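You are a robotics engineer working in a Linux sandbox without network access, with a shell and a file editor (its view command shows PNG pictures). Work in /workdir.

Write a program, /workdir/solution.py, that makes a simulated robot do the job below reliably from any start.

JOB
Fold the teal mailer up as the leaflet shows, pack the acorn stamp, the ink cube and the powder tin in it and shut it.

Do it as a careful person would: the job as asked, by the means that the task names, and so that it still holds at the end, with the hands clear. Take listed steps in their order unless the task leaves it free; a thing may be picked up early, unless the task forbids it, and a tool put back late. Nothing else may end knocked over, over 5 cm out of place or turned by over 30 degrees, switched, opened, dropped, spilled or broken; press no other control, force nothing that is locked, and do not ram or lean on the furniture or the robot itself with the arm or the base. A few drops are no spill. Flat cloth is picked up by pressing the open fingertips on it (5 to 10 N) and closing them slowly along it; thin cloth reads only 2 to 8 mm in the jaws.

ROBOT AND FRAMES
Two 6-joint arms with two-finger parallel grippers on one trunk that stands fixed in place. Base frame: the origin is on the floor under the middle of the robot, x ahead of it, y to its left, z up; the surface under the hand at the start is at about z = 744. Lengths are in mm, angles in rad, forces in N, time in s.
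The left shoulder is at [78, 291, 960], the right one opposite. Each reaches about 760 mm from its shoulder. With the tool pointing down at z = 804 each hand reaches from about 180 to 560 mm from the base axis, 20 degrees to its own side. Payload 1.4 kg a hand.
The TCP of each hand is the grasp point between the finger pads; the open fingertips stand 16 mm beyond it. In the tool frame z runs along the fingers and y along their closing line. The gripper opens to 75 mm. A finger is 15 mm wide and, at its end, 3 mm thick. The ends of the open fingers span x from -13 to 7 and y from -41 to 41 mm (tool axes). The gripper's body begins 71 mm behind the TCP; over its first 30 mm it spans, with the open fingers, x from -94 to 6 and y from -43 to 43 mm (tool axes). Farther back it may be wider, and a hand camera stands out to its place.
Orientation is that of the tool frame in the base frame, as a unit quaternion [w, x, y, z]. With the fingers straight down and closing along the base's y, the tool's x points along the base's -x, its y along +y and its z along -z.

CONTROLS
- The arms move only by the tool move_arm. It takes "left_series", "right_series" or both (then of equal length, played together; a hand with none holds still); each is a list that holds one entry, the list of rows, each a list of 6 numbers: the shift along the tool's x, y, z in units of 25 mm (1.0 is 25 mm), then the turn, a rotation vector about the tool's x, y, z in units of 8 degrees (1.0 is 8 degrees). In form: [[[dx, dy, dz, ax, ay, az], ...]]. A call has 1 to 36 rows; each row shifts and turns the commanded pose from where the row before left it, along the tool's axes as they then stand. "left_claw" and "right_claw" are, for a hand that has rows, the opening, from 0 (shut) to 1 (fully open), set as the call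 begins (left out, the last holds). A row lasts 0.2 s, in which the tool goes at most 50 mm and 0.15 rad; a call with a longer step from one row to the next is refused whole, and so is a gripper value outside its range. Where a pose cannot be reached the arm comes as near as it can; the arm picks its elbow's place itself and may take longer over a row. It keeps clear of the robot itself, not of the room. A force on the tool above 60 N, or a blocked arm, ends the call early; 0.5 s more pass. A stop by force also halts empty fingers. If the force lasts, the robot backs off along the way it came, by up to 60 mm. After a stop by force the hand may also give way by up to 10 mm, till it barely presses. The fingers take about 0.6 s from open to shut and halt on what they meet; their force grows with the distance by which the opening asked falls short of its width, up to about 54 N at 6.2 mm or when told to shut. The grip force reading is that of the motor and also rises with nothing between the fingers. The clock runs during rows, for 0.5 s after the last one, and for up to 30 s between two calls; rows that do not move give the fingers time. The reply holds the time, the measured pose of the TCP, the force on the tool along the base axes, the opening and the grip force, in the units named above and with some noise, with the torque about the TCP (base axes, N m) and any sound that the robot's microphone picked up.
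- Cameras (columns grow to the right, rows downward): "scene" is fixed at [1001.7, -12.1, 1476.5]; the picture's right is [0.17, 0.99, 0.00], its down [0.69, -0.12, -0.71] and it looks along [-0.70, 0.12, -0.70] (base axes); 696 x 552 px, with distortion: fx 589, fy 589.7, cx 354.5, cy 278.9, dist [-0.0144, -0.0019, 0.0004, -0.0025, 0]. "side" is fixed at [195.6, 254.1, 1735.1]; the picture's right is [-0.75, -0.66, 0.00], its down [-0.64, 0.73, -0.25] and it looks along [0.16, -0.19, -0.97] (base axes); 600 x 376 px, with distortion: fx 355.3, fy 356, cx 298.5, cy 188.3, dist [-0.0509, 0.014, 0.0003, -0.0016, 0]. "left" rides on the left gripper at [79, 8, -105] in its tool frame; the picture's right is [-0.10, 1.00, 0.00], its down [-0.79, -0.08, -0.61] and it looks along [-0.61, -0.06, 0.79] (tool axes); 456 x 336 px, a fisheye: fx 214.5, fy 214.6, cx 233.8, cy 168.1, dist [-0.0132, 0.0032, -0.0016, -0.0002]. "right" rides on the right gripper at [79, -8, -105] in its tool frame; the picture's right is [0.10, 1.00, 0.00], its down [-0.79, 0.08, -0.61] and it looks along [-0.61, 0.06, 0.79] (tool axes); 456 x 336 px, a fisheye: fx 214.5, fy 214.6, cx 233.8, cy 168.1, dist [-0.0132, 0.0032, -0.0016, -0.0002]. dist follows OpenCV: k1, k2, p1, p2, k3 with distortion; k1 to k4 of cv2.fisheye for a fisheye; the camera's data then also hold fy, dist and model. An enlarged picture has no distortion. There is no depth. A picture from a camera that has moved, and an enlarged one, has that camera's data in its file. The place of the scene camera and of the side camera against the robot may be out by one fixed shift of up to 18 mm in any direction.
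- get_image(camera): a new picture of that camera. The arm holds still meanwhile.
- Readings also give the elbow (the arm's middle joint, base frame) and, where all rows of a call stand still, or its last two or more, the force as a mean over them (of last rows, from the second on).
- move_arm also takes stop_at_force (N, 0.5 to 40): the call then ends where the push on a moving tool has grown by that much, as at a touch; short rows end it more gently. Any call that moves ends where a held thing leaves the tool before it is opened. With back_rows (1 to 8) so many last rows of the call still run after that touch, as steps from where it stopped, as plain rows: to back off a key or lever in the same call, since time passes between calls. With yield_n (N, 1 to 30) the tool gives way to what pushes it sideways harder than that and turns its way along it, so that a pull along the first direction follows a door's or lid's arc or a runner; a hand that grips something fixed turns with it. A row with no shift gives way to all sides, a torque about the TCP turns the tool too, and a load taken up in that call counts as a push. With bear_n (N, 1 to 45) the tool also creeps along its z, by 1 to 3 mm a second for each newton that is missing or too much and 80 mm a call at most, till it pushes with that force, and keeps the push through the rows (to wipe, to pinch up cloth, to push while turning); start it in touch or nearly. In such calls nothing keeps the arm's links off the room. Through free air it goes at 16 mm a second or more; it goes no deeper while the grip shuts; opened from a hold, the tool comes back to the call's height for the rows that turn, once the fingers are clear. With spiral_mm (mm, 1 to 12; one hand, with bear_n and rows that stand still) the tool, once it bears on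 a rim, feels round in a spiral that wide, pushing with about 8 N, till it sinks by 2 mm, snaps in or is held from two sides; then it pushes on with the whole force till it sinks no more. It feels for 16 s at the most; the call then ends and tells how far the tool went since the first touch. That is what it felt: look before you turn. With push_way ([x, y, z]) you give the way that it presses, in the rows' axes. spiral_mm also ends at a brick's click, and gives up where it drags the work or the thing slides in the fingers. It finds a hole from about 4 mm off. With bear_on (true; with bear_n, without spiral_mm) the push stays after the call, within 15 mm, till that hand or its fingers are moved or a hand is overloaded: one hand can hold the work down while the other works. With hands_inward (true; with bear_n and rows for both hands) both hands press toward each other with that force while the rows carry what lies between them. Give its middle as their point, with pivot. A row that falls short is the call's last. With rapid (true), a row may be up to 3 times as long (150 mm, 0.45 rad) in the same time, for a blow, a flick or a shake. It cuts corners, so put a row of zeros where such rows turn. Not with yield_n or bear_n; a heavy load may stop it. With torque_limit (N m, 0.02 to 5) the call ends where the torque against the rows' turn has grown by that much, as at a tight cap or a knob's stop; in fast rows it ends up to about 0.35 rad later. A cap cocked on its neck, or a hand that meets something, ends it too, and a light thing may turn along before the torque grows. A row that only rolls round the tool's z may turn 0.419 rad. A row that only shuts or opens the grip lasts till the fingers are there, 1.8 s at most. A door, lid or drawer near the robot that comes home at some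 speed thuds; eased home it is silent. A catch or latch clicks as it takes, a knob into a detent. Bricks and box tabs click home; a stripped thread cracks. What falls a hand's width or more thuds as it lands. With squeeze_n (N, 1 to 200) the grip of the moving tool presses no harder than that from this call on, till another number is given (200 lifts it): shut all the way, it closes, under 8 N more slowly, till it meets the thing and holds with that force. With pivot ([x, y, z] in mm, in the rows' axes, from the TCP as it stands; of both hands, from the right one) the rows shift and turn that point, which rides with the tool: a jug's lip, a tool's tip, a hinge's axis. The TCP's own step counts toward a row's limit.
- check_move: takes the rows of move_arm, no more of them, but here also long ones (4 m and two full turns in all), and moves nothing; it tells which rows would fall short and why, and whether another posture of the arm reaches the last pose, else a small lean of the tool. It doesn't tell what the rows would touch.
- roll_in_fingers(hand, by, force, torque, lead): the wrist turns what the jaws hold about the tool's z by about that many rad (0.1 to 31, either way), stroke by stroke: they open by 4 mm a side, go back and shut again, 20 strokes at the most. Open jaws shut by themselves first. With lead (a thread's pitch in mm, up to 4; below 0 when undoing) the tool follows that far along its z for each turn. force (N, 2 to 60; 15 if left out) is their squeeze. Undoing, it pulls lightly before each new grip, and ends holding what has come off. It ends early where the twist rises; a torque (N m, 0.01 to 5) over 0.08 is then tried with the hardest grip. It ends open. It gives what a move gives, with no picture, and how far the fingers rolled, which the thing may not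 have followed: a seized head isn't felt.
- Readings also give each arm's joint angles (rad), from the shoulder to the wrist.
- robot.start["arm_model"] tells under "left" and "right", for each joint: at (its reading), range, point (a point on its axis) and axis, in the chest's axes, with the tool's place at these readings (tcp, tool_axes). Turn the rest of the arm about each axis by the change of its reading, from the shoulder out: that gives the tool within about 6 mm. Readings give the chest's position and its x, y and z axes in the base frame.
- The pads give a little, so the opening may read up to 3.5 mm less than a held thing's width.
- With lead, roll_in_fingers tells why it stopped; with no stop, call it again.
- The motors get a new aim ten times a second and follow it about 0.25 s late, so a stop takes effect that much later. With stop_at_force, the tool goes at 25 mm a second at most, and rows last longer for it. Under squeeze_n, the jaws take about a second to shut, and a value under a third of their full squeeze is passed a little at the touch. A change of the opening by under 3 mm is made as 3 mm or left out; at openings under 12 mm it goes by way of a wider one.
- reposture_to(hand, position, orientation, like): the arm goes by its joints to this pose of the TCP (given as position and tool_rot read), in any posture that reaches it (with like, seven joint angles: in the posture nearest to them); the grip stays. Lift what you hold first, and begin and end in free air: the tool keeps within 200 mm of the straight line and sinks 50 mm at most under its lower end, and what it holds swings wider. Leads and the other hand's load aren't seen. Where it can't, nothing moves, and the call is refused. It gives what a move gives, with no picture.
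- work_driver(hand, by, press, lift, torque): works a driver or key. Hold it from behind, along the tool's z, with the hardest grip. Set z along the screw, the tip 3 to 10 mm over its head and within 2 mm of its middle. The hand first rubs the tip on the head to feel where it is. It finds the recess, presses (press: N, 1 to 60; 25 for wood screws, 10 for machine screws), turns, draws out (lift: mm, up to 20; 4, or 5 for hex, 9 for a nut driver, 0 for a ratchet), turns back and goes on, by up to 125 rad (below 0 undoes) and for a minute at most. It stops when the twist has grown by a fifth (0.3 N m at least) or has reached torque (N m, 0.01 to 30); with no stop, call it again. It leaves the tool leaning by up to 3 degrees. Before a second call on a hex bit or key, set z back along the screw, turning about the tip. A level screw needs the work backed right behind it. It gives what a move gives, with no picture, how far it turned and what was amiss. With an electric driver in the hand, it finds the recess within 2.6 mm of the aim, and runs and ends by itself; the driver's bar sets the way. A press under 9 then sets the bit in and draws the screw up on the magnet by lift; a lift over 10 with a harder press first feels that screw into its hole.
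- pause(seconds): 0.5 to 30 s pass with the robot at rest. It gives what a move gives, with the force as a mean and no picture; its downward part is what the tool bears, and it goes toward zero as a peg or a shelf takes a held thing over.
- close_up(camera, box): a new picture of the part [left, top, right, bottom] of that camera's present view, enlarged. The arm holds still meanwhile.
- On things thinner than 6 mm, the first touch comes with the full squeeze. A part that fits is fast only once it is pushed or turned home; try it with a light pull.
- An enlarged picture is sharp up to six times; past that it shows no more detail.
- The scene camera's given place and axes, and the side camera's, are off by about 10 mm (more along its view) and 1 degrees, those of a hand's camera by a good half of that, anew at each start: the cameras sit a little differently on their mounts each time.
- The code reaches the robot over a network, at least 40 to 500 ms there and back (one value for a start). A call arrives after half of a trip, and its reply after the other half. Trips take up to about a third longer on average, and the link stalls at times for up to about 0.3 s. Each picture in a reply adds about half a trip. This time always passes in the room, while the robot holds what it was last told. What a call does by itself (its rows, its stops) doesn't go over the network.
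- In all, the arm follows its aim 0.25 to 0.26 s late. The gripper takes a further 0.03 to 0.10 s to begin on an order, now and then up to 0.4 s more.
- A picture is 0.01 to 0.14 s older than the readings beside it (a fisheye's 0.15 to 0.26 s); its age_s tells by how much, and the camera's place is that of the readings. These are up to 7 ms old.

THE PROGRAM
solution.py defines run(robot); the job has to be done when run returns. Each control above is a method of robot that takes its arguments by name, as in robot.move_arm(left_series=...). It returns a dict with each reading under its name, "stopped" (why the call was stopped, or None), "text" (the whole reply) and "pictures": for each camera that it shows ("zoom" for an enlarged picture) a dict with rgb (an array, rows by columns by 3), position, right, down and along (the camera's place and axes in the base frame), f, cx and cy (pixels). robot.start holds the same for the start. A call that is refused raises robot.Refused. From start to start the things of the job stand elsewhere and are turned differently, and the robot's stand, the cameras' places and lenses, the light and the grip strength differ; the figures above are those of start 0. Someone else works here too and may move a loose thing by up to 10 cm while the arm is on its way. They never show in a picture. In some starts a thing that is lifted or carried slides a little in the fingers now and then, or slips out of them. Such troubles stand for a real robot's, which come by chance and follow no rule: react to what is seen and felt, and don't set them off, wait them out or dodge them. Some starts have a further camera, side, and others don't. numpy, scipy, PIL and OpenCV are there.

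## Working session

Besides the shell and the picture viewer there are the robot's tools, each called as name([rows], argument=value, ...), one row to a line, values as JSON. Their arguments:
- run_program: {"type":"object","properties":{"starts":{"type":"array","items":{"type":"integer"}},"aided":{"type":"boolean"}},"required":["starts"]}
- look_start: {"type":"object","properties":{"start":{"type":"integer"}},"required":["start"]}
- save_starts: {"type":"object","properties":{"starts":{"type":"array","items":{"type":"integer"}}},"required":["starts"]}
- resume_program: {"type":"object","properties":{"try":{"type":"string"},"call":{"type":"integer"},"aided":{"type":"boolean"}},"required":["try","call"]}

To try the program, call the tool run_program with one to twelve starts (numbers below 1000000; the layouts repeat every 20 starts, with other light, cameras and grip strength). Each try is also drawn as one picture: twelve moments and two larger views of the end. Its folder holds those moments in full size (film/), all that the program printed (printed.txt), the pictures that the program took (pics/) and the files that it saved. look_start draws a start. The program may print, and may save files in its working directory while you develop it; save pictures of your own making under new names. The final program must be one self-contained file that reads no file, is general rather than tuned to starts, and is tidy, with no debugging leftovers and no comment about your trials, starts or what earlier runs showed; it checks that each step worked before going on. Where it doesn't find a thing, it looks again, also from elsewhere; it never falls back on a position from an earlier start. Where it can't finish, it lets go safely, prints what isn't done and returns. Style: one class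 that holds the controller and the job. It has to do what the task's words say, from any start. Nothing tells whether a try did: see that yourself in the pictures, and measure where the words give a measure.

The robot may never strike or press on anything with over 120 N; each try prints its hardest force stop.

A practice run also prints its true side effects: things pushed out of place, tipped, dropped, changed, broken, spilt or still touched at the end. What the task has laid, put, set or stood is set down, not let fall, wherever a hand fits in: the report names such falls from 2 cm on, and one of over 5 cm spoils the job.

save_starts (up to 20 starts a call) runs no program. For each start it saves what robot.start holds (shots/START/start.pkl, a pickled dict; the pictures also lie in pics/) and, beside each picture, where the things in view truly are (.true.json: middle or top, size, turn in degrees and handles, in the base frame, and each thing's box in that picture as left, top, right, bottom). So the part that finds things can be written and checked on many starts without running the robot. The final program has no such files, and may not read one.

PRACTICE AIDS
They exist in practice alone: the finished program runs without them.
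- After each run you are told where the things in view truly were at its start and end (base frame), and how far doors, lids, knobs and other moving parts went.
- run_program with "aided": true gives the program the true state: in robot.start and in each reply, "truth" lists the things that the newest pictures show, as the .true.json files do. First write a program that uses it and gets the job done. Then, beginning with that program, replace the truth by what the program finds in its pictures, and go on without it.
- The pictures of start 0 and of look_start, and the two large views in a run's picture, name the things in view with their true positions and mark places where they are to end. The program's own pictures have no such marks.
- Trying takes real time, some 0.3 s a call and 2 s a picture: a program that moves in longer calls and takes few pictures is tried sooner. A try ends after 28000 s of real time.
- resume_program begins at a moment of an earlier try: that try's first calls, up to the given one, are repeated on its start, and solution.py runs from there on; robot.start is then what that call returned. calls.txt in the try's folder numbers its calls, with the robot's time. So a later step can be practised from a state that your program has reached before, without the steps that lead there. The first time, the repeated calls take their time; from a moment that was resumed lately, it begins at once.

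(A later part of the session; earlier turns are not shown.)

```bash
cd /workdir && cat solution.py && cat dev/exp.py && wc -l dev/sol.py && ls runs | tail -20 && cat dev/s && cat dev/hook.py
```

```text
import sys,io,contextlib,traceback
sys.path.insert(0,'/workdir/dev')
def run(robot):
    import exp
    o=io.StringIO()
    with contextlib.redirect_stdout(o):
        try: exp.run(robot)
        except Exception: print(traceback.format_exc())
    open('out.txt','w').write(o.getvalue())
    print(*o.getvalue().split('\n')[-3:],sep='\n')
from hook import *
def run(robot): play(start(robot))
1606 dev/sol.py
079_start93
080_start111
080_start112
080_start116
080_start117
080_start118
080_start119
080_start120
081_start112
082_start121
082_start124
082_start127
082_start128
082_start129
082_start130
082_start134
082_start135
082_start136
082_start140
0_sim
#!/bin/bash
cd /workdir/dev; OMP_NUM_THREADS=1 python sim.py "$@" 2>&1 | cut -c1-${W:-170}
"""development wrapper round sol.Job: logging, checkpoints, truth"""
import sys,os,glob,pickle,time
import sol
from sol import *
np.set_printoptions(precision=1,suppress=True,linewidth=200)
TN={'front':'front wall','back':'back wall','lid':'lid','tuck':'tuck flap'}
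for h in HANDS: TN.update({h+' wing':h+' lid wing',h+' front ear':h+' front ear',h+' back ear':h+' back ear',h+' outer':h+' outer wall',h+' top':h+' wall top',h+' inner':h+' inner wall'})
short=lambda n:''.join(w[0] for w in n.split())
I=lambda v:' '.join(str(int(round(x))) for x in v)
class Proxy:
    def __init__(s,r,job): s.r=r;s.job=job;s.start=r.start;s.Refused=r.Refused
    def __getattr__(s,n):
        def f(**k):
            r=getattr(s.r,n)(**k);s.job.n+=1;s.job.note(r);return r
        return f
LOW={'move','go','to','shift','grip','sweep','hold','unhold','hold_floor','look','inspect','where','park','f','<lambda>'}
class Dev(Job):
    cheat=False;quiet=False
    def __init__(s,robot):
        s.n=0;s.truth={};s.old={};s.done=[];s.nl=0;super().__init__(robot);s.attach(robot);s.z0=s.truth['']['centre'][2] if s.truth else 0
    def attach(s,r): s.sim=r if type(r).__name__=='Sim' else None;s.robot=Proxy(r,s);s.note(r.start)
    def state(s): return {k:v for k,v in s.__dict__.items() if k not in('robot','sim','labels','cam','debug')}
    def note(s,r):
        for t in r.get('truth') or []: s.truth[t['name'].replace('teal mailer','').strip()]=t
    def where(s):
        f=sys._getframe(1)
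        while f.f_code.co_name in LOW: f=f.f_back
        return f.f_lineno
    def ang(s,full=False):
        if not s.truth: return ''
        d={short(k):round(t['now']) for k,t in s.truth.items() if 'now' in t}
        t=s.truth[''];d.update(zip(['X','Y','Z','yaw','tilt'],map(round,list(t['centre'])+[t['yaw'],t['tilt']])))
        Q=rot(np.radians(t['yaw'])*Z)
        for n in THINGS:
            if n in s.truth and np.linalg.norm(p:=np.subtract(s.truth[n]['centre'],t['centre'])@Q)<110: d.update(zip([n[0].upper()+c for c in 'xyzt'],map(round,[*p,s.truth[n].get('tilt',0)])))
        old={} if full else s.old;ch={k:v for k,v in d.items() if abs(v-old.get(k,0))>1};s.old={**old,**ch}
        return ' '.join(f'{k}={v}' for k,v in ch.items())+(' {'+s.sim.flush()+'}' if s.sim else '').replace(' {}','')
    def send(s,poses,options):
        r=super().send(poses,options)
        if r: print('  STOP',s.n,r[:220])
        for l in s.readings['text'].split('\n'):
            if l.startswith('heard'): print('  ',l)
        return r
    def solve(s,h,aim):
        p=super().solve(h,aim);q=s.posture[h];t,R=s.corrected(h,*s.chain(h,q))
        s.give=np.maximum(s.give,[np.linalg.norm(t+R@aim.tip-aim.point),np.degrees(np.linalg.norm(rotvec(R@aim.axes.T)))]);return p
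    give=np.zeros(2)
    def move(s,aims,*a,**k):
        s.give=np.zeros(2)
        try: super().move(aims,*a,**k)
        finally:
            o,Q=s.frame();an=s.ang();t=''
            for h in aims:
                e=s.tip(h)-(s.aims[h].point-o)@Q
                if an or not s.sim or abs(e).max()>5: t+=f' {h[0].upper()} {I(s.tip(h))} e {I(e)} F {I(s.readings[h+"_force"]@Q)} g{s.gap(h):.0f}'
            if s.give[0]>2 or s.give[1]>5: t+=' GIVE '+I(s.give)
            if t and not s.quiet: print(f' {s.where()}'+('' if s.sim else f'#{s.n}')+t,'|',an)
    def true_place(s):
        t=s.truth[''];a=np.radians(t['yaw']);a+=round((s.estimate[PLACE][3]-a)/np.pi)*np.pi
        return np.r_[t['centre'][:2],s.z0,a]
    def true_folds(s): return np.array([s.truth['']['tilt']*(s.fold('floor')>0)]+[s.truth.get(TN[n],{}).get('now',0)*(n!='back' or s.fold('floor')==0) for n in list(PANELS)[1:]])
    def develop(s,c): return c and super().develop(c)
    def fit(s,*a): r=super().fit(*a);s.shares.append(r[4]);return r
    def look(s,name,*a,**k):
        if s.sim:
            if not s.fold('floor'): s.estimate[PLACE]=s.true_place()
            s.folds=s.true_folds();return True
        s.shares=[];pre=pickle.dumps(s.state());p0=s.estimate[PLACE].copy();t0=s.tip(name) if name in HANDS else ZERO
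        ok=super().look(name,*a,**k);s.nl+=1
        pickle.dump((pre,s.raw,(name,None,a,k),s.truth),open(f'look{s.nl:03d}.pkl','wb'))
        cv2.imwrite(f's{s.nl:03d}_{s.where()}.png',s.overlay(s.raw,name))
        tf=s.true_folds() if s.truth else s.folds
        if not s.quiet: print(f' {s.where()} look{s.nl} {name[0].upper()}','/'.join('%.2f'%x for x in s.shares),'' if ok else 'BAD','d',I((s.estimate[PLACE]-p0)*[1,1,1,57]),'tip',I(s.tip(name)-t0) if name in HANDS else '',*[f'{short(n)}={s.fold(n):.0f}({tf[NUMBER[n]]:.0f})' for n in PANELS if abs(s.fold(n)-tf[NUMBER[n]])>(3.5 if s.play[NUMBER[n]] else 9) or not s.truth and s.play[NUMBER[n]]])
        return ok
    def picture(s,name,box=None):
        if s.sim: return
        class R:
            def get_image(_,**k): r=real.get_image(**k);s.raw=r['pictures'][name];return r
            def close_up(_,**k): r=real.close_up(**k);s.raw=r['pictures']['zoom'];return r
        real=s.robot;s.robot=R()
        try: return super().picture(name,box)
        finally: s.robot=real
    def placed(s,raw,name):
        class R: get_image=staticmethod(lambda **k:dict(pictures={name:raw}))
        real=s.robot;s.robot=R
        try: return Job.picture(s,name)
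        finally: s.robot=real
    def overlay(s,raw,name):
        c=s.placed(raw,name);_,_,P,_,outer=s.edges(c,s.folds);im=cv2.resize(raw['rgb'][...,::-1],None,fx=2,fy=2,interpolation=cv2.INTER_CUBIC)
        for p,o in zip(project(c,P),outer): cv2.circle(im,tuple(np.clip(p*2+1,-9,9999).astype(int).tolist()),1,(0,0,255) if o else (0,255,255),-1)
        return im
    def state(s): return {k:v for k,v in s.__dict__.items() if k not in('robot','sim','labels','cam','debug','raw')}
    def let_go(s):
        e=sys.exc_info()[1]
        if e: print('TROUBLE',s.n,e);s.troubles=getattr(s,'troubles',[])+[f'{len(s.done)}:{str(e)[:30]}'];s.shot([(-60,25),(-150,25)],260)
        super().let_go()
    def calibrate(s,h):
        if not s.sim: super().calibrate(h)
    def find_mailer(s):
        if s.sim: s.park(*HANDS);s.look(LEFT)
        else: super().find_mailer()
    def survey(s):
        if not s.sim: return super().survey()
        s.room=np.full([len(c) for c in CHART],99.)
    def lay_out(s):
        if s.sim and os.environ.get('STAY'): return s.survey()
        super().lay_out()
    def best_place(s,*a):
        r=super().best_place(*a)
        if s.sim and os.environ.get('STAY')=='2': r=s.place()
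        print('   place',I(s.place()),'->',I(r),'room',s.clearance(r[None],a[0]));return r
    def find_thing(s,c,n,*a):
        t=s.truth.get(n)
        if s.sim: return Thing(1,vec(*t['centre'][:2],s.z0+5),None if n==TIN else t['yaw'],t['size'][:2])
        r=super().find_thing(c,n,*a);s.nl+=1;pickle.dump((pickle.dumps(s.state()),s.raw,(n,a),s.truth),open(f'find{s.nl:03d}.pkl','wb'))
        print('   find',s.nl,n,r and f'{r.match:.2f} {I(r.foot[:2])} {I(r.sides)} a{r.angle and round(r.angle)}',t and I(t['centre'][:2]));return r
    def shot(s,views=((-60,25),),r=200,cam=None):
        if s.sim: return s.sim.shot('',views)
        cam=cam or ('side' if 'side' in s.cams else 'scene');c=s.cams[cam];P=s.frame()[0]+40*Z;u,v=project(c,P);r=r*c['f']/np.linalg.norm(P-c['position']);H,W=c['shape'];a=r*W/H
        s.nl+=1;cv2.imwrite(f'c{s.nl:03d}.png',s.robot.close_up(camera=cam,box=[int(max(0,u-a)),int(max(0,v-r)),int(min(W,u+a)),int(min(H,v+r))])['pictures']['zoom']['rgb'][...,::-1])
def start(robot,cls=Dev):
    if not robot.start.get('clock'):
        j=cls(robot);j.cams={n:dict(c,rgb=0,shape=c['rgb'].shape[:2]) for n,c in robot.start['pictures'].items()};j.st={k:v for k,v in robot.start.items() if k!='pictures'};return j
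    best=[]
    for f in sorted(glob.glob('/workdir/runs/*/ck_*.pkl'))[::-1]:
        if abs(float(f.split('_')[-1][:-4])-robot.start['clock'])>3: continue
        d=pickle.load(open(f,'rb'));e=max(np.abs(np.subtract(d['readings'][h+'_position'],robot.start[h+'_position'])).max() for h in HANDS);best.append((round(e/.5),len(best),f,d))
    if best and min(best)[0]<8:
        print('resume',min(best)[:3]);j=revive(min(best)[3],robot,cls);j.readings=robot.start;return j
    raise RuntimeError('no checkpoint %s %s'%(robot.start['clock'],[b[:3] for b in best]))
def revive(d,robot=None,cls=Dev):
    class R: start=d['st'];Refused=ValueError
    j=cls(R);j.__dict__.update(d);j.attach(robot or R);j.table_hue={h:v if np.ndim(v) else vec(1,1/v,1/v).astype('f4') for h,v in j.table_hue.items()};return j
def play(j,last=None,save=None):
    for i,(name,step) in enumerate(j.steps()):
        if j.done and i<=[n for n,_ in j.steps()].index(j.done[-1]): continue
        print(f'== {i} {name}, from call {j.n}')
        try: j.attempt(step) if hasattr(j,'attempt') else step()
        except Trouble as e:
            print('FAILED',i,name,j.troubles);return False
        j.done.append(name);j.readings=j.robot.pause(seconds=.5);print('  ',j.ang(True))
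        if save: save(i)
        else: pickle.dump(j.state(),open(f'ck_{j.n}_{j.readings["clock"]}.pkl','wb'))
        if i==last: break
    if last is None: j.let_go()
    print('OK to',i,'call',j.n,'clock',j.readings['clock'],getattr(j,'troubles',''));return True
```

```bash
cd /workdir && sed -n 1,620p dev/sol.py
```

```text
"""Folds the teal mailer, packs the three things in it and shuts it.

Places on the mailer are given in its own frame: origin in the middle of the floor, x to the right,
y toward the lid, z up. Lengths are in mm, forces in N and fold angles in degrees.
"""
import re
from collections import namedtuple
from contextlib import suppress
from functools import partial
from itertools import product

import cv2
import numpy as np
from scipy.optimize import least_squares
from scipy.spatial.transform import Rotation

LEFT, RIGHT = HANDS = ('left', 'right')
SIDE = {LEFT: -1, RIGHT: 1}
OTHER = {LEFT: RIGHT, RIGHT: LEFT}
X, Y, Z = np.eye(3)
ZERO = np.zeros(3)
JOINTS = [0, 1, 3, 4, 5, 6]
STIFFNESS = np.array([280, 280, 280, 14.5, 12, 8]) * 1e3    # of the joints, N mm per rad
TIP = 16 * Z
# Sections through a finger in the tool frame: z, least x, inner y, outer y.
FINGER = [(16, -7, 0, 2.5), (-11, -30, 0, 7), (-42, -60, 1, 20), (-70, -94, 1, 27)]
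ROUNDING = np.array([.6, -.4, 2.4])    # the rounded fingertips lie so much beyond where their outline puts them
# Balls that make up forearm, wrist and hand: how many joints move each, its middle in its link's frame, its radius.
BULK = np.array([(3, x, 0, 59 - .23 * x, 43) for x in (60, 110, 160, 210, 256)]
                + [(4, x, 0, -73, 33) for x in (0, 36, 72)]
                + [(6, -44, 0, z, 32) for z in (-95, -130, -165)] + [(6, 88, 0, -120, 18), (6, 45, 0, -122, 14)]
                + [(6, x, y, -72, 15) for x in (-8, -44, -80) for y in (-30, 30)])
# The estimate holds 18 errors for each arm (joints, tool, base), then the mailer's x, y, z and yaw.
ERRORS = {LEFT: slice(0, 18), RIGHT: slice(18, 36)}
PLACE = slice(36, 40)
CHART = np.arange(130, 860, 2.), np.arange(-300, 600, 2.)    # the x and y of the table that are mapped
# Where a fingertip can push the flat mailer: x, y, heading, how far off that it may go, and its run-up.
NOOKS = [(0, -106, 90, 55, 16)] + [(k * x, y, 90 + k * heading, *rest) for k in (-1, 1) for x, y, heading, *rest in (
    (70, -116, 0, 20, 10), (148, -61, 45, 65, 16), (148, 61, 135, 65, 16), (108, 118, 107, 75, 28))]

STAMP, CUBE, TIN = THINGS = 'acorn stamp', 'ink cube', 'powder tin'
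BLOCKS = {STAMP: ((50, 38, 20), 17), CUBE: ((36, 36, 18), 11)}    # size, and how far down it is warm in colour

Thing = namedtuple('Thing', 'match foot angle sides')
Panel = namedtuple('Panel', 'parent hinge axis outline')
Aim = namedtuple('Aim', 'point axes tip force')


def vec(*values):
    return np.array(values, float)


def unit(v):
    return v / (np.linalg.norm(v, axis=-1, keepdims=True) + 1e-12)


def sin(degrees):
    return np.sin(np.radians(degrees))


def cos(degrees):
    return np.cos(np.radians(degrees))


def compass(degrees):
    return vec(cos(degrees), sin(degrees), 0)


def rot(vector):
    return cv2.Rodrigues(np.asarray(vector, float))[0]


def rotvec(matrix):
    return Rotation.from_matrix(matrix).as_rotvec()


def cross(v):
    return np.array([[0, -v[2], v[1]], [v[2], 0, -v[0]], [-v[1], v[0], 0]])


def carry(offset):
    """Matrix that carries a small shift and turn over to a point at this offset."""
    matrix = np.eye(6)
    matrix[:3, 3:] = -cross(offset)
    return matrix


def facing(along, camera):
    """Tool axes with the fingers along one direction and the camera on the side of another."""
    z = unit(along)
    y = unit(cross(z) @ camera)
    return np.column_stack([cross(y) @ z, y, z])


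def leaning(to_x, to_y, camera):
    """Tool axes with the fingers pointing down and by so many degrees toward x and y."""
    return facing(vec(sin(to_x) / cos(to_x), sin(to_y) / cos(to_y), -1), camera)


def pad(axes, way, claw):
    """The end of the finger that comes last when the open gripper goes this way."""
    return TIP - 37.5 * claw * np.sign(axes[:, 1] @ way) * Y


def swung(way, angle):
    """For a panel whose hinge lies this way from its edge: the way to the hinge, and onward, at this angle."""
    return way * cos(angle) - Z * sin(angle), way * sin(angle) + Z * cos(angle)


def blank():
    """The mailer's panels as they lie flat, parents first, outlines anticlockwise."""
    def whole(half):
        return half + [(-x, y) for x, y in half[::-1]]

    panels = {
        'floor': Panel(None, 54 * Y, -X, whole([(95.7, -54), (95.7, 54)])),
        'front': Panel('floor', -54 * Y, -X,
                       whole([(4, -101), (9, -105), (11, -111.5), (92.4, -111.5), (92.4, -54)])),
        'back': Panel(None, 54 * Y, X, whole([(92.4, 54), (92.4, 112)])),
        'lid': Panel('back', 112 * Y, X, whole([(84.4, 112), (84.4, 217)])),
        'tuck': Panel('lid', 217 * Y, X, whole([(80.5, 217), (80.5, 248), (77.6, 259), (69.5, 267), (58.5, 270)])),
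    }
    ear = [(92.4, 57.7), (143, 60), (143, 94), (118, 108), (92.4, 110)]
    for hand, k in SIDE.items():
        for name, parent, outline in (
                ('wing', 'lid', [(84.4, 114), (100, 119), (120, 136), (134, 160), (134, 194), (84.4, 210)]),
                ('front ear', 'front', [(x, -y) for x, y in ear[::-1]]),
                ('back ear', 'back', ear),
                ('outer', 'floor', [(95.7, -55.5), (154, -55.5), (154, 55.5), (95.7, 55.5)]),
                ('top', hand + ' outer', [(154, -51), (160.6, -51), (160.6, 51), (154, 51)]),
                ('inner', hand + ' top', [(160.6, -51), (218, -48.5), (218, 48.5), (160.6, 51)])):
            panels[f'{hand} {name}'] = Panel(parent, k * outline[0][0] * X, -k * Y,
                                             [(k * x, y) for x, y in outline][::k])
    return panels


def rims():
    """Points along all panel edges: their panel's number, their place and the way out."""
    rows = []
    for number, panel in enumerate(PANELS.values()):
        corners = np.array(panel.outline, float)
        for start, edge in zip(corners, np.roll(corners, -1, 0) - corners):
            count, along = max(1, round(np.linalg.norm(edge) / 5)), unit(edge)
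            rows += [(number, *(start + edge * (i + .5) / count), 0, along[1], -along[0], 0) for i in range(count)]
    rows = np.array(rows)
    return rows[:, 0].astype(int), rows[:, 1:4], rows[:, 4:]


PANELS = blank()
NUMBER = {name: i for i, name in enumerate(PANELS)}
RIM_PANEL, RIM, RIM_OUT = rims()


def project(camera, points):
    """Pixels at which a camera sees points of the base frame."""
    points = points - camera['position']
    x, y, z = (points @ camera[axis] for axis in ('right', 'down', 'along'))
    d = camera.get('dist', np.zeros(5))
    if camera.get('model') == 'fisheye':
        r = np.hypot(x, y) + 1e-9
        t = np.minimum(np.arctan2(r, z), 1.7)
        scale = t * np.polyval([d[3], d[2], d[1], d[0], 1], t * t) / r
    else:
        z = np.maximum(z, 1)
        scale = np.polyval([d[1], d[0], 1], np.minimum((x * x + y * y) / (z * z), 1.5)) / z
    return np.stack([camera['f'] * x * scale + camera['cx'],
                     camera.get('fy', camera['f']) * y * scale + camera['cy']], -1)


def shifted(camera, motion):
    """The camera after a shift and a turn about its own place."""
    turn = rot(motion[3:6])
    return dict(camera, position=camera['position'] + motion[:3],
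                **{axis: turn @ camera[axis] for axis in ('right', 'down', 'along')})


def sample(image, pixels):
    """Values of an image at a table of pixels; NaN outside it."""
    return cv2.remap(image, pixels.astype('f4'), None, cv2.INTER_LINEAR, borderValue=(np.nan,) * 3)


def distance(mask):
    """How many pixels each pixel lies from the mask."""
    return cv2.distanceTransform((~mask).astype('u1'), cv2.DIST_L2, 5).clip(0, 1e4)


def grid(xs, ys, z):
    return np.stack(np.broadcast_arrays(xs[:, None], ys[None], float(z)), -1)


class Trouble(Exception):
    """A step didn't work."""


class Job:
    def __init__(self, robot):
        self.robot = robot
        self.readings = robot.start
        self.arms = {}
        for hand in HANDS:
            model, chest = robot.start['arm_model'][hand], robot.start['chest position']
            arm = {key: np.array(model[key], float)[JOINTS] for key in ('at', 'range', 'point', 'axis')}
            arm.update(point=arm['point'] + chest, axis=unit(arm['axis']), tcp=np.add(model['tcp'], chest),
                       axes=rot(rotvec(np.transpose(model['tool_axes']))))
            arm['range'] += [.03, -.03]
            arm['range'][2, 0] = .6
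            self.arms[hand] = arm
        self.estimate = np.r_[np.zeros(36), 380, 170, 742, -np.pi / 2]
        spread = np.r_[np.radians([1, 1, 2, 3, 3, 3]), [3] * 3, [.015] * 3, [6] * 3, [.015] * 3]
        self.doubt = np.diag(np.r_[spread, spread, 30, 30, 12, .1] ** 2)
        self.folds, self.play = np.zeros(len(PANELS)), np.zeros(len(PANELS))
        self.mount = {hand: np.zeros(6) for hand in HANDS}
        self.table_hue = {}
        self.labels = np.full((1200, 1200), 255, 'u1')
        for number, panel in enumerate(PANELS.values()):
            cv2.fillPoly(self.labels, [np.round(np.array(panel.outline) * 2 + 600).astype('i4')], number)
        self.command = {hand: self.read_pose(hand) for hand in HANDS}
        self.posture = {hand: self.joints(hand) for hand in HANDS}
        self.wound = dict(self.posture)
        self.aims = {hand: Aim(*self.read_pose(hand), ZERO, ZERO) for hand in HANDS}
        self.claw = {hand: 1. for hand in HANDS}
        self.adrift = set()
        self.clicks, self.margin = 0, 0
        self.room, self.plate = None, 158
        self.things, self.row, self.lengths = {}, list(THINGS), dict.fromkeys(THINGS, 46)

    # ---- Where the arms are

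    def joints(self, hand):
        return np.array(self.readings[hand + '_joint angles'])[JOINTS]

    def gap(self, hand):
        return self.readings[hand + '_finger_gap']

    def load(self, hand):
        return np.linalg.norm(self.readings[hand + '_force'])

    def read_pose(self, hand):
        return (np.array(self.readings[hand + '_position'], float),
                Rotation.from_quat(np.roll(self.readings[hand + '_tool_rot'], -1)).as_matrix())

    def links(self, hand, q):
        """A point on each joint's axis, these axes, the TCP and the tool's axes, as the motors would read them."""
        arm = self.arms[hand]
        turn, shift, points, axes = np.eye(3), ZERO, [], []
        for point, axis, angle in zip(arm['point'], arm['axis'], q - arm['at']):
            points.append(turn @ point + shift)
            axes.append(turn @ axis)
            turn = turn @ rot(axis * angle)
            shift = points[-1] - turn @ point
        return np.array(points), np.array(axes), turn @ arm['tcp'] + shift, turn @ arm['axes']

    def chain(self, hand, q):
        """TCP, tool axes and Jacobian at these joint angles."""
        points, axes, tcp, tool = self.links(hand, q)
        return tcp, tool, np.hstack([np.cross(axes, tcp - points), axes]).T

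    def balls(self, hand, q):
        """The middles of an arm's balls, and how each joint moves them."""
        points, axes, tcp, tool = self.links(hand, q)
        frames = {count: (points[count - 1], np.column_stack([x, axes[1], cross(x) @ axes[1]]))
                  for count, x in ((3, unit(points[3] - points[2])), (4, axes[4]))}
        frames[6] = tcp, tool
        middles = np.vstack([origin + BULK[BULK[:, 0] == count, 1:4] @ turn.T for count, (origin, turn) in frames.items()])
        return middles, np.cross(axes, middles[:, None] - points) * (np.arange(6) < BULK[:, :1])[..., None]

    def error_basis(self, hand, tcp, axes, jacobian):
        """How each of an arm's errors shifts and turns its tool."""
        return np.hstack([jacobian, np.kron(np.eye(2), axes), carry(tcp - self.arms[hand]['point'][0])])

    def corrected(self, hand, tcp, axes, jacobian):
        error = self.error_basis(hand, tcp, axes, jacobian) @ self.estimate[ERRORS[hand]]
        return tcp + error[:3], rot(error[3:]) @ axes

    def pose(self, hand):
        """Where the tool truly is."""
        return self.corrected(hand, *self.read_pose(hand), self.chain(hand, self.joints(hand))[2])

    def frame(self):
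        place = self.estimate[PLACE]
        return place[:3].copy(), rot(place[3] * Z)

    def tip(self, hand):
        """Where the point of the tool that was last aimed has got to, in the mailer's frame."""
        (tcp, axes), (origin, turn) = self.pose(hand), self.frame()
        return (tcp + axes @ self.aims[hand].tip - origin) @ turn

    def lag(self, hand, aim):
        """What is missing from there to an aim, in the base frame."""
        origin, turn = self.frame()
        return aim.point - origin - turn @ self.tip(hand)

    # ---- Moving

    def aim(self, point, axes, force=ZERO, tip=TIP):
        """An aim in the mailer's frame: the tool's point `tip` is at `point` and pushes with `force`."""
        origin, turn = self.frame()
        return Aim(origin + turn @ point, turn @ axes, tip, turn @ force)

    def solve(self, hand, aim):
        """The pose to command for an aim, so that the soft joints give its force.

        The point is met; the tool's lean gives way to the joints' ends, the other arm, the base plate and the table.
        """
        q, (low, high), margin = self.posture[hand], self.arms[hand]['range'].T, self.margin
        things = np.reshape([thing.foot for thing in self.things.values()], (-1, 3))
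        others = np.vstack([self.balls(OTHER[hand], self.wound[OTHER[hand]])[0], self.arms[hand]['point'][1]])
        berths = np.r_[BULK[:, 4] + 26 + margin, 75 + margin, [42] * len(things), 35 + margin, 112]
        for _ in range(25):
            read = self.chain(hand, q)
            tcp, axes = self.corrected(hand, *read)
            jacobian = carry(axes @ aim.tip) @ read[2]
            twist = aim.force @ jacobian[:3] / STIFFNESS
            wound = q + twist / max(1, abs(twist).max() / .31)
            over = wound - np.clip(wound, low + .02 + margin / 200, high - .02 - margin / 200)
            middles, levers = self.balls(hand, wound)
            off_plate = np.maximum(middles - (140, 0, 850), 1) * (1, 0, 1)
            unwound = (middles + (q - wound) @ levers)[:, None]
            away = np.hstack([middles[:, None] - others, unwound - things, off_plate[:, None],
                              (unwound - self.frame()[0] + 100) * Z])
            short = BULK[:, 4:] + berths - np.linalg.norm(away, axis=2)
            near = np.nonzero(short > 0)
            rows = [jacobian[:3], 20 * jacobian[3:], 300 * np.diag(over != 0), 3 * np.eye(6),
                    np.einsum('nk,njk->nj', unit(away[near]), levers[near[0]])]
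            misses = [aim.point - tcp - axes @ aim.tip, 20 * rotvec(aim.axes @ axes.T), -300 * over, np.zeros(6),
                      short[near]]
            step = np.linalg.lstsq(np.vstack(rows), np.concatenate(misses), rcond=None)[0]
            q = q + step * min(1, .2 / (abs(step).max() + 1e-9))
            if abs(step).max() < 1e-3:
                break
        self.posture[hand], self.wound[hand] = q, np.clip(wound, low, high)
        return self.links(hand, self.wound[hand])[2:]
< truncated lines 333-364 >
... shift * t, rot(turn * t) @ last[hand][1])
                                       for hand, (shift, turn) in ways.items()}))
            last = goal
        return poses

    def take_in(self, reply):
        self.readings = reply
        self.clicks += ''.join(re.findall('heard:.*', reply['text'])).count('click')

    def send(self, poses, options):
        arguments = dict(options)
        for hand in poses[0]:
            rows = []
            for pose in poses:
                (p, r), (p1, r1) = self.command[hand], pose[hand]
                rows.append(np.r_[(p1 - p) @ r / 25, np.degrees(rotvec(r.T @ r1)) / 8].tolist())
                self.command[hand] = pose[hand]
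            arguments.update({hand + '_series': [rows], hand + '_claw': float(self.claw[hand])})
        try:
            self.take_in(self.robot.move_arm(**arguments))
        except self.robot.Refused as refusal:
            return f'refused: {refusal}'
        return self.readings['stopped'] or ''.join(re.findall(r'\w+ hand out of reach.*', self.readings['text']))

    def anchor(self, hand):
        """Commands a hand to where it is, since rows count from a command that a stop leaves unknown."""
        self.command[hand], self.posture[hand] = self.read_pose(hand), self.joints(hand)
        position, orientation, like = (list(self.readings[hand + key]) for key in ('_position', '_tool_rot', '_joint angles'))
        self.adrift.add(hand)
        with suppress(self.robot.Refused):
            self.take_in(self.robot.reposture_to(hand=hand, position=position, orientation=orientation, like=like))
            self.adrift.remove(hand)

    def move(self, aims, step=30, claws=None, **options):
        """Takes each hand of `aims` through its list, at about `step` mm a row.

        Where an arm falls short, it goes on with wider margins. Where card leaves the fingers, or a jolt goes
        through the hand that holds the mailer down, it just goes on.
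        """
        self.claw.update(claws or {})
        for hand in self.adrift & set(aims):
            if not self.aims[hand].force.any():
                self.anchor(hand)
        routes = {hand: self.route(hand, aims[hand], step) for hand in aims}
        rest, kept, self.margin = range(max(map(len, routes.values()))), {}, max(0, self.margin - 2)
        for number in range(8):
            todo = self.spread_out([kept | {hand: self.solve(hand, route[min(i, len(route) - 1)])
                                            for hand, route in routes.items()} for i in rest], step)
            while todo and not (stop := self.send([pose for _, pose in todo[:36]], options)):
                del todo[:36]
            if not todo:
                return
            rest = rest[todo[min(int(re.search(r'[1-9]\d*|$', stop).group() or 1), len(todo)) - 1][0]:]
            if self.readings['stopped']:
                kept, options = dict(self.command), {}
            for hand in HANDS if self.readings['stopped'] else aims:
                self.anchor(hand)
            self.margin = min(22, self.margin + 5 * ('out of reach' in stop))
            jolt = number == 0 and any(f'({hand} hand): the force' in stop for hand in HANDS if hand not in aims)
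            if not (jolt or re.search('held thing|out of reach', stop)):
                break
        raise Trouble(stop)

    def go(self, hand, *aims, step=30, claw=None, **options):
        self.move({hand: aims}, step, None if claw is None else {hand: claw}, **options)

    def to(self, hand, axes, *points, tip=TIP, **options):
        self.go(hand, *[self.aim(point, axes, tip=tip) for point in points], **options)

    def shift(self, hand, *shifts, **options):
        """Stops pushing and goes to these offsets from the last aim."""
        aim, turn = self.aims[hand], self.frame()[1]
        self.go(hand, *[aim._replace(point=aim.point + turn @ shift, force=ZERO) for shift in shifts], **options)

    def grip(self, hand, claw, **options):
        self.go(hand, *[self.aims[hand]] * 3, claw=claw, **options)

    def park(self, *hands):
        self.move({hand: [Aim(vec(300, 50 - 350 * SIDE[hand], 934), leaning(0, 0, -X), TIP, ZERO)] for hand in hands})

    # ---- Seeing the mailer

    def picture(self, hand, box=None):
        """A new picture of a hand's camera, whose place is corrected for its mount and for the arm's errors."""
        if box is None:
            camera = self.robot.get_image(camera=hand)['pictures'][hand]
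        else:
            camera = self.robot.close_up(camera=hand, box=box)['pictures']['zoom']
        (read, read_axes), (tcp, axes) = self.read_pose(hand), self.pose(hand)
        camera = shifted(dict(camera, name=hand), np.kron(np.eye(2), read_axes) @ self.mount[hand])
        place = tcp + axes @ read_axes.T @ (camera['position'] - read)
        return shifted(camera, np.r_[place - camera['position'], rotvec(axes @ read_axes.T)])

    def finger_hull(self, camera, hand, side, sections):
        tcp, axes = self.pose(hand)
        corners = [(x, side * (y + self.gap(hand) / 2), z) for z, least, *ys in sections for x in (least, 6.7) for y in ys]
        return cv2.convexHull(np.round(16 * project(camera, tcp + corners @ axes.T)).astype('i4'))

    def find_mount(self, hand):
        """Finds how the hand's camera sits on its mount from where it sees the open fingertips."""
        camera = self.picture(hand, [140, 95, 325, 235])
        tcp, axes = self.pose(hand)
        light = np.log(camera['rgb'][..., 1:].astype('f4').sum(2) + 20)
        tips = tcp + [(6.7, side * (self.gap(hand) / 2 + 1), 16) for side in (-1, 1)] @ axes.T
        seen = project(camera, tips)
        for side, pixel in zip((-1, 1), seen):
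            shape = np.zeros(light.shape, 'u1')
            cv2.fillConvexPoly(shape, self.finger_hull(camera, hand, side, FINGER[:2]), 255, cv2.LINE_AA, 4)
            shape = shape.astype('f4')
            u, v = np.round(pixel).astype(int)
            pattern = cv2.getRectSubPix(cv2.GaussianBlur(shape, (0, 0), 2.5) - shape, (61, 61), (int(u), int(v)))
            match = cv2.getRectSubPix(cv2.filter2D(light, -1, pattern - pattern.mean()), (151, 151), (int(u), int(v)))
            match = cv2.resize(match, None, fx=4, fy=4, interpolation=cv2.INTER_CUBIC)
            pixel += (np.array(cv2.minMaxLoc(match)[3]) + .5) / 4 - 75.5
        to_base = np.kron(np.eye(2), axes)
        spread = vec(8, 8, 8, .01, .01, .01)
        self.mount[hand] += spread * least_squares(
            lambda e: np.r_[2 * (project(shifted(camera, to_base @ (e * spread)), tips) - seen).ravel(), e],
            np.zeros(6)).x - np.r_[ROUNDING, ZERO]

    def develop(self, camera):
        """Adds how teal each pixel is, in all (`teal`) and for its brightness (`share`); NaN on the hands."""
        rgb = cv2.GaussianBlur(camera['rgb'].astype('f4'), (0, 0), .8)
        hidden = np.zeros(rgb.shape[:2], 'u1')
        for hand in HANDS:
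            for side in (-1, 1):
                body = [(z, -94, -self.gap(hand) / 2, 44 - self.gap(hand) / 2) for z in (-70, -200)]
                for sections in (FINGER[:2], FINGER[1:3], FINGER[2:], body):
                    cv2.fillConvexPoly(hidden, self.finger_hull(camera, hand, side, sections), 1, shift=4)
        other = OTHER[camera['name']]
        for middle, radius in zip(self.balls(other, self.joints(other))[0], BULK[:, 4]):
            size = camera['f'] * (radius + 5) / np.linalg.norm(middle - camera['position'])
            cv2.circle(hidden, project(camera, middle).astype(int).tolist(), int(size), 1, -1)
        if camera.get('model') == 'fisheye':
            rows, columns = np.indices(hidden.shape)
            hidden[np.hypot(columns - camera['cx'], rows - camera['cy']) > 1.04 * camera['f']] = 1
        rgb[cv2.dilate(hidden, np.ones((5, 5), 'u1')) > 0] = np.nan
        red, rest = rgb[..., 0] + 1, rgb[..., 1:].mean(2) + 1
        if camera['name'] not in self.table_hue:
            origin = self.frame()[0]
            span = np.arange(-200, 201, 8)
            colours = sample(rgb, project(camera, grid(origin[0] + 50 + .7 * span, origin[1] + 1.4 * span, origin[2]))) + 1
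            hues = colours[..., 0] / colours[..., 1:].mean(2)
            colours = colours[hues > np.nanpercentile(hues, 8) + .25]
            self.table_hue[camera['name']] = np.median(colours / colours[:, :1], 0)
        hue = self.table_hue[camera['name']]
        teal = rest - red * hue[1:].mean()
        return dict(camera, smooth=rgb / hue, teal=teal, share=np.clip(teal / (rest + 4) / .22 - 1, -1, 1))

    def panel_frames(self, folds):
        """Turn and shift that take each flat panel to its place in the base frame."""
        origin, turn = self.frame()
        turns, shifts = {None: turn}, {None: origin}
        for (name, panel), angle in zip(PANELS.items(), np.radians(folds)):
            turns[name] = turns[panel.parent] @ rot(panel.axis * angle)
            shifts[name] = shifts[panel.parent] + (turns[panel.parent] - turns[name]) @ panel.hinge
        return np.array([turns[name] for name in PANELS]), np.array([shifts[name] for name in PANELS])

    def depth(self, frames, eye, points):
        """How far beyond each point the ray to it first meets the mailer."""
        reach = np.full(len(points), np.inf)
        for number, (turn, shift) in enumerate(zip(*frames)):
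            start, rays = (eye - shift) @ turn, unit(points - eye) @ turn
            length = (np.copysign(1.5, start[2]) - start[2]) / (rays[:, 2] + 1e-9)
            u, v = np.clip(2 * (start[:2] + rays[:, :2] * length[:, None]) + 600.5, 0, 1199).astype(int).T
            reach = np.where((self.labels[v, u] == number) & (length > 0), np.minimum(reach, length), reach)
        return reach - np.linalg.norm(points - eye, axis=1)

    def edges(self, camera, folds):
        """The rim points in view: numbers, flat and true places, ways out, and which border on the table."""
        frames, eye = self.panel_frames(folds), camera['position']
        turns, shifts = frames[0][RIM_PANEL], frames[1][RIM_PANEL]
        flat = RIM + 1.5 * Z * np.sign(((eye - shifts) * turns[..., 2]).sum(1))[:, None]
        points, out = np.einsum('nij,nj->ni', turns, flat) + shifts, np.einsum('nij,nj->ni', turns, RIM_OUT)
        slant = abs((unit(points - eye) * turns[..., 2]).sum(1))
        beyond = self.depth(frames, eye, points + 6 * out)
        keep = np.flatnonzero((self.depth(frames, eye, points - out) > -3) & (beyond > 5) & (slant > .17))
        return keep, flat[keep], points[keep], out[keep], np.isinf(beyond[keep])

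    def seek(self, camera, reach, turn):
        """Moves the mailer's place to where its outline best matches the picture, within these bounds."""
        _, _, points, out, outer = self.edges(camera, self.folds)
        origin = self.frame()[0]
        points, out = points[outer][::3] - origin, out[outer][::3]
        steps = np.linspace(-reach, reach, 2 * int(reach // 14) + 5)
        shifts = grid(steps, steps, 0).reshape(-1, 1, 3)
        best = (-np.inf, ZERO, 0)
        for yaw in np.radians(np.linspace(-turn, turn, 2 * int(turn // 5) + 3)):
            inside, outside = (sample(camera['share'], project(camera, origin + shifts + (points + d * out) @ rot(yaw * Z).T))
                               for d in (-10, 10))
            score = np.nansum(inside - outside, 1)
            best = max(best, (score.max(), shifts[score.argmax(), 0], yaw), key=lambda entry: entry[0])
        self.estimate[PLACE] += [*best[1], best[2]]

    def silhouette(self, camera, folds):
        turns, shifts = (part[RIM_PANEL] for part in self.panel_frames(folds))
        pixels = np.round(16 * project(camera, np.einsum('nij,nj->ni', turns, RIM) + shifts)).astype('i4')
        inside = np.zeros(camera['share'].shape, 'u1')
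        for number in NUMBER.values():
            cv2.fillPoly(inside, [pixels[RIM_PANEL == number]], 1, shift=4)
        return inside > 0

    def settle(self, camera):
        """The folds, within their play, whose silhouette matches the picture best."""
        def merit(folds):
            stray = np.square((folds - self.folds) / (self.play + 1e-6)).sum()
            return np.nansum(camera['share'][self.silhouette(camera, folds)]) - 40 * stray

        folds, moves = self.folds, np.diag(self.play)[self.play > 2]
        if self.play[NUMBER['back']] and self.play[NUMBER['lid']]:
            moves = [*moves, 4. * np.array([(name == 'back') - 1.3 * (name == 'lid') for name in PANELS])]
        for span in (3, 1.5, .7):
            for move in moves:
                folds = max((folds + move * part for part in np.linspace(-span, span, 7)), key=merit)
        return folds

    def fit(self, camera, doubt, start, windows):
        """Fits the camera's place and the folds that have play to the edges in the picture.

        Gives the camera's motion, its remaining doubt, the folds, their play and the share of the outline found.
        """
        free = np.flatnonzero(self.play)
        prior = np.diag(np.r_[np.zeros(6), self.play[free] ** -2])
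        prior[:6, :6] = np.linalg.inv(doubt)
        change = np.r_[np.zeros(6), (start - self.folds)[free]]
        nudges = np.r_[[.1] * 3, [1e-3] * 3, [.1] * len(free)]

        def folds(values):
            angles = self.folds.copy()
            angles[free] += values[6:]
            return angles

        def pixels(values, flat):
            turns, shifts = (part[RIM_PANEL[keep]] for part in self.panel_frames(folds(values)))
            return project(shifted(camera, values), np.einsum('nij,nj->ni', turns, flat) + shifts)

        for window in windows:
            keep, flat, _, _, outer = self.edges(shifted(camera, change), folds(change))
            here = pixels(change, flat)
            normals = unit(pixels(change, flat + np.cross(Z, RIM_OUT[keep])) - here)[:, ::-1] * [1, -1]
            normals *= np.sign((normals * (pixels(change, flat + RIM_OUT[keep]) - here)).sum(1))[:, None]
            offsets = np.arange(-window - 1, window + 1.1, .25)
            line = here[:, None] + normals[:, None] * offsets[:, None]
            if window > 4:
                profile = 30 * sample(camera['share'], line)
            else:
                profile = sample(camera['teal'], line)
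            drop = profile[:, :-8] - profile[:, 8:]
            in_view = np.isfinite(drop[:, drop.shape[1] // 2])
            drop = np.nan_to_num(np.where(outer[:, None], drop, abs(drop) * (window <= 4)))
            index = (drop * (1 - .3 * (offsets[4:-4] / window) ** 2 * (window > 4))).argmax(1)
            miss = offsets[4:-4][index]
            found = in_view & (drop.max(1) > (7 if window > 4 else 4.5)) & (abs(miss) < window)
            slope = np.column_stack([((pixels(change + n, flat) - here) * normals).sum(1) / n.sum()
                                     for n in np.diag(nudges)])
            noise, step = max(.5, window / 5), 0 * change
            for softness in (4, 2, 1, 1):
```

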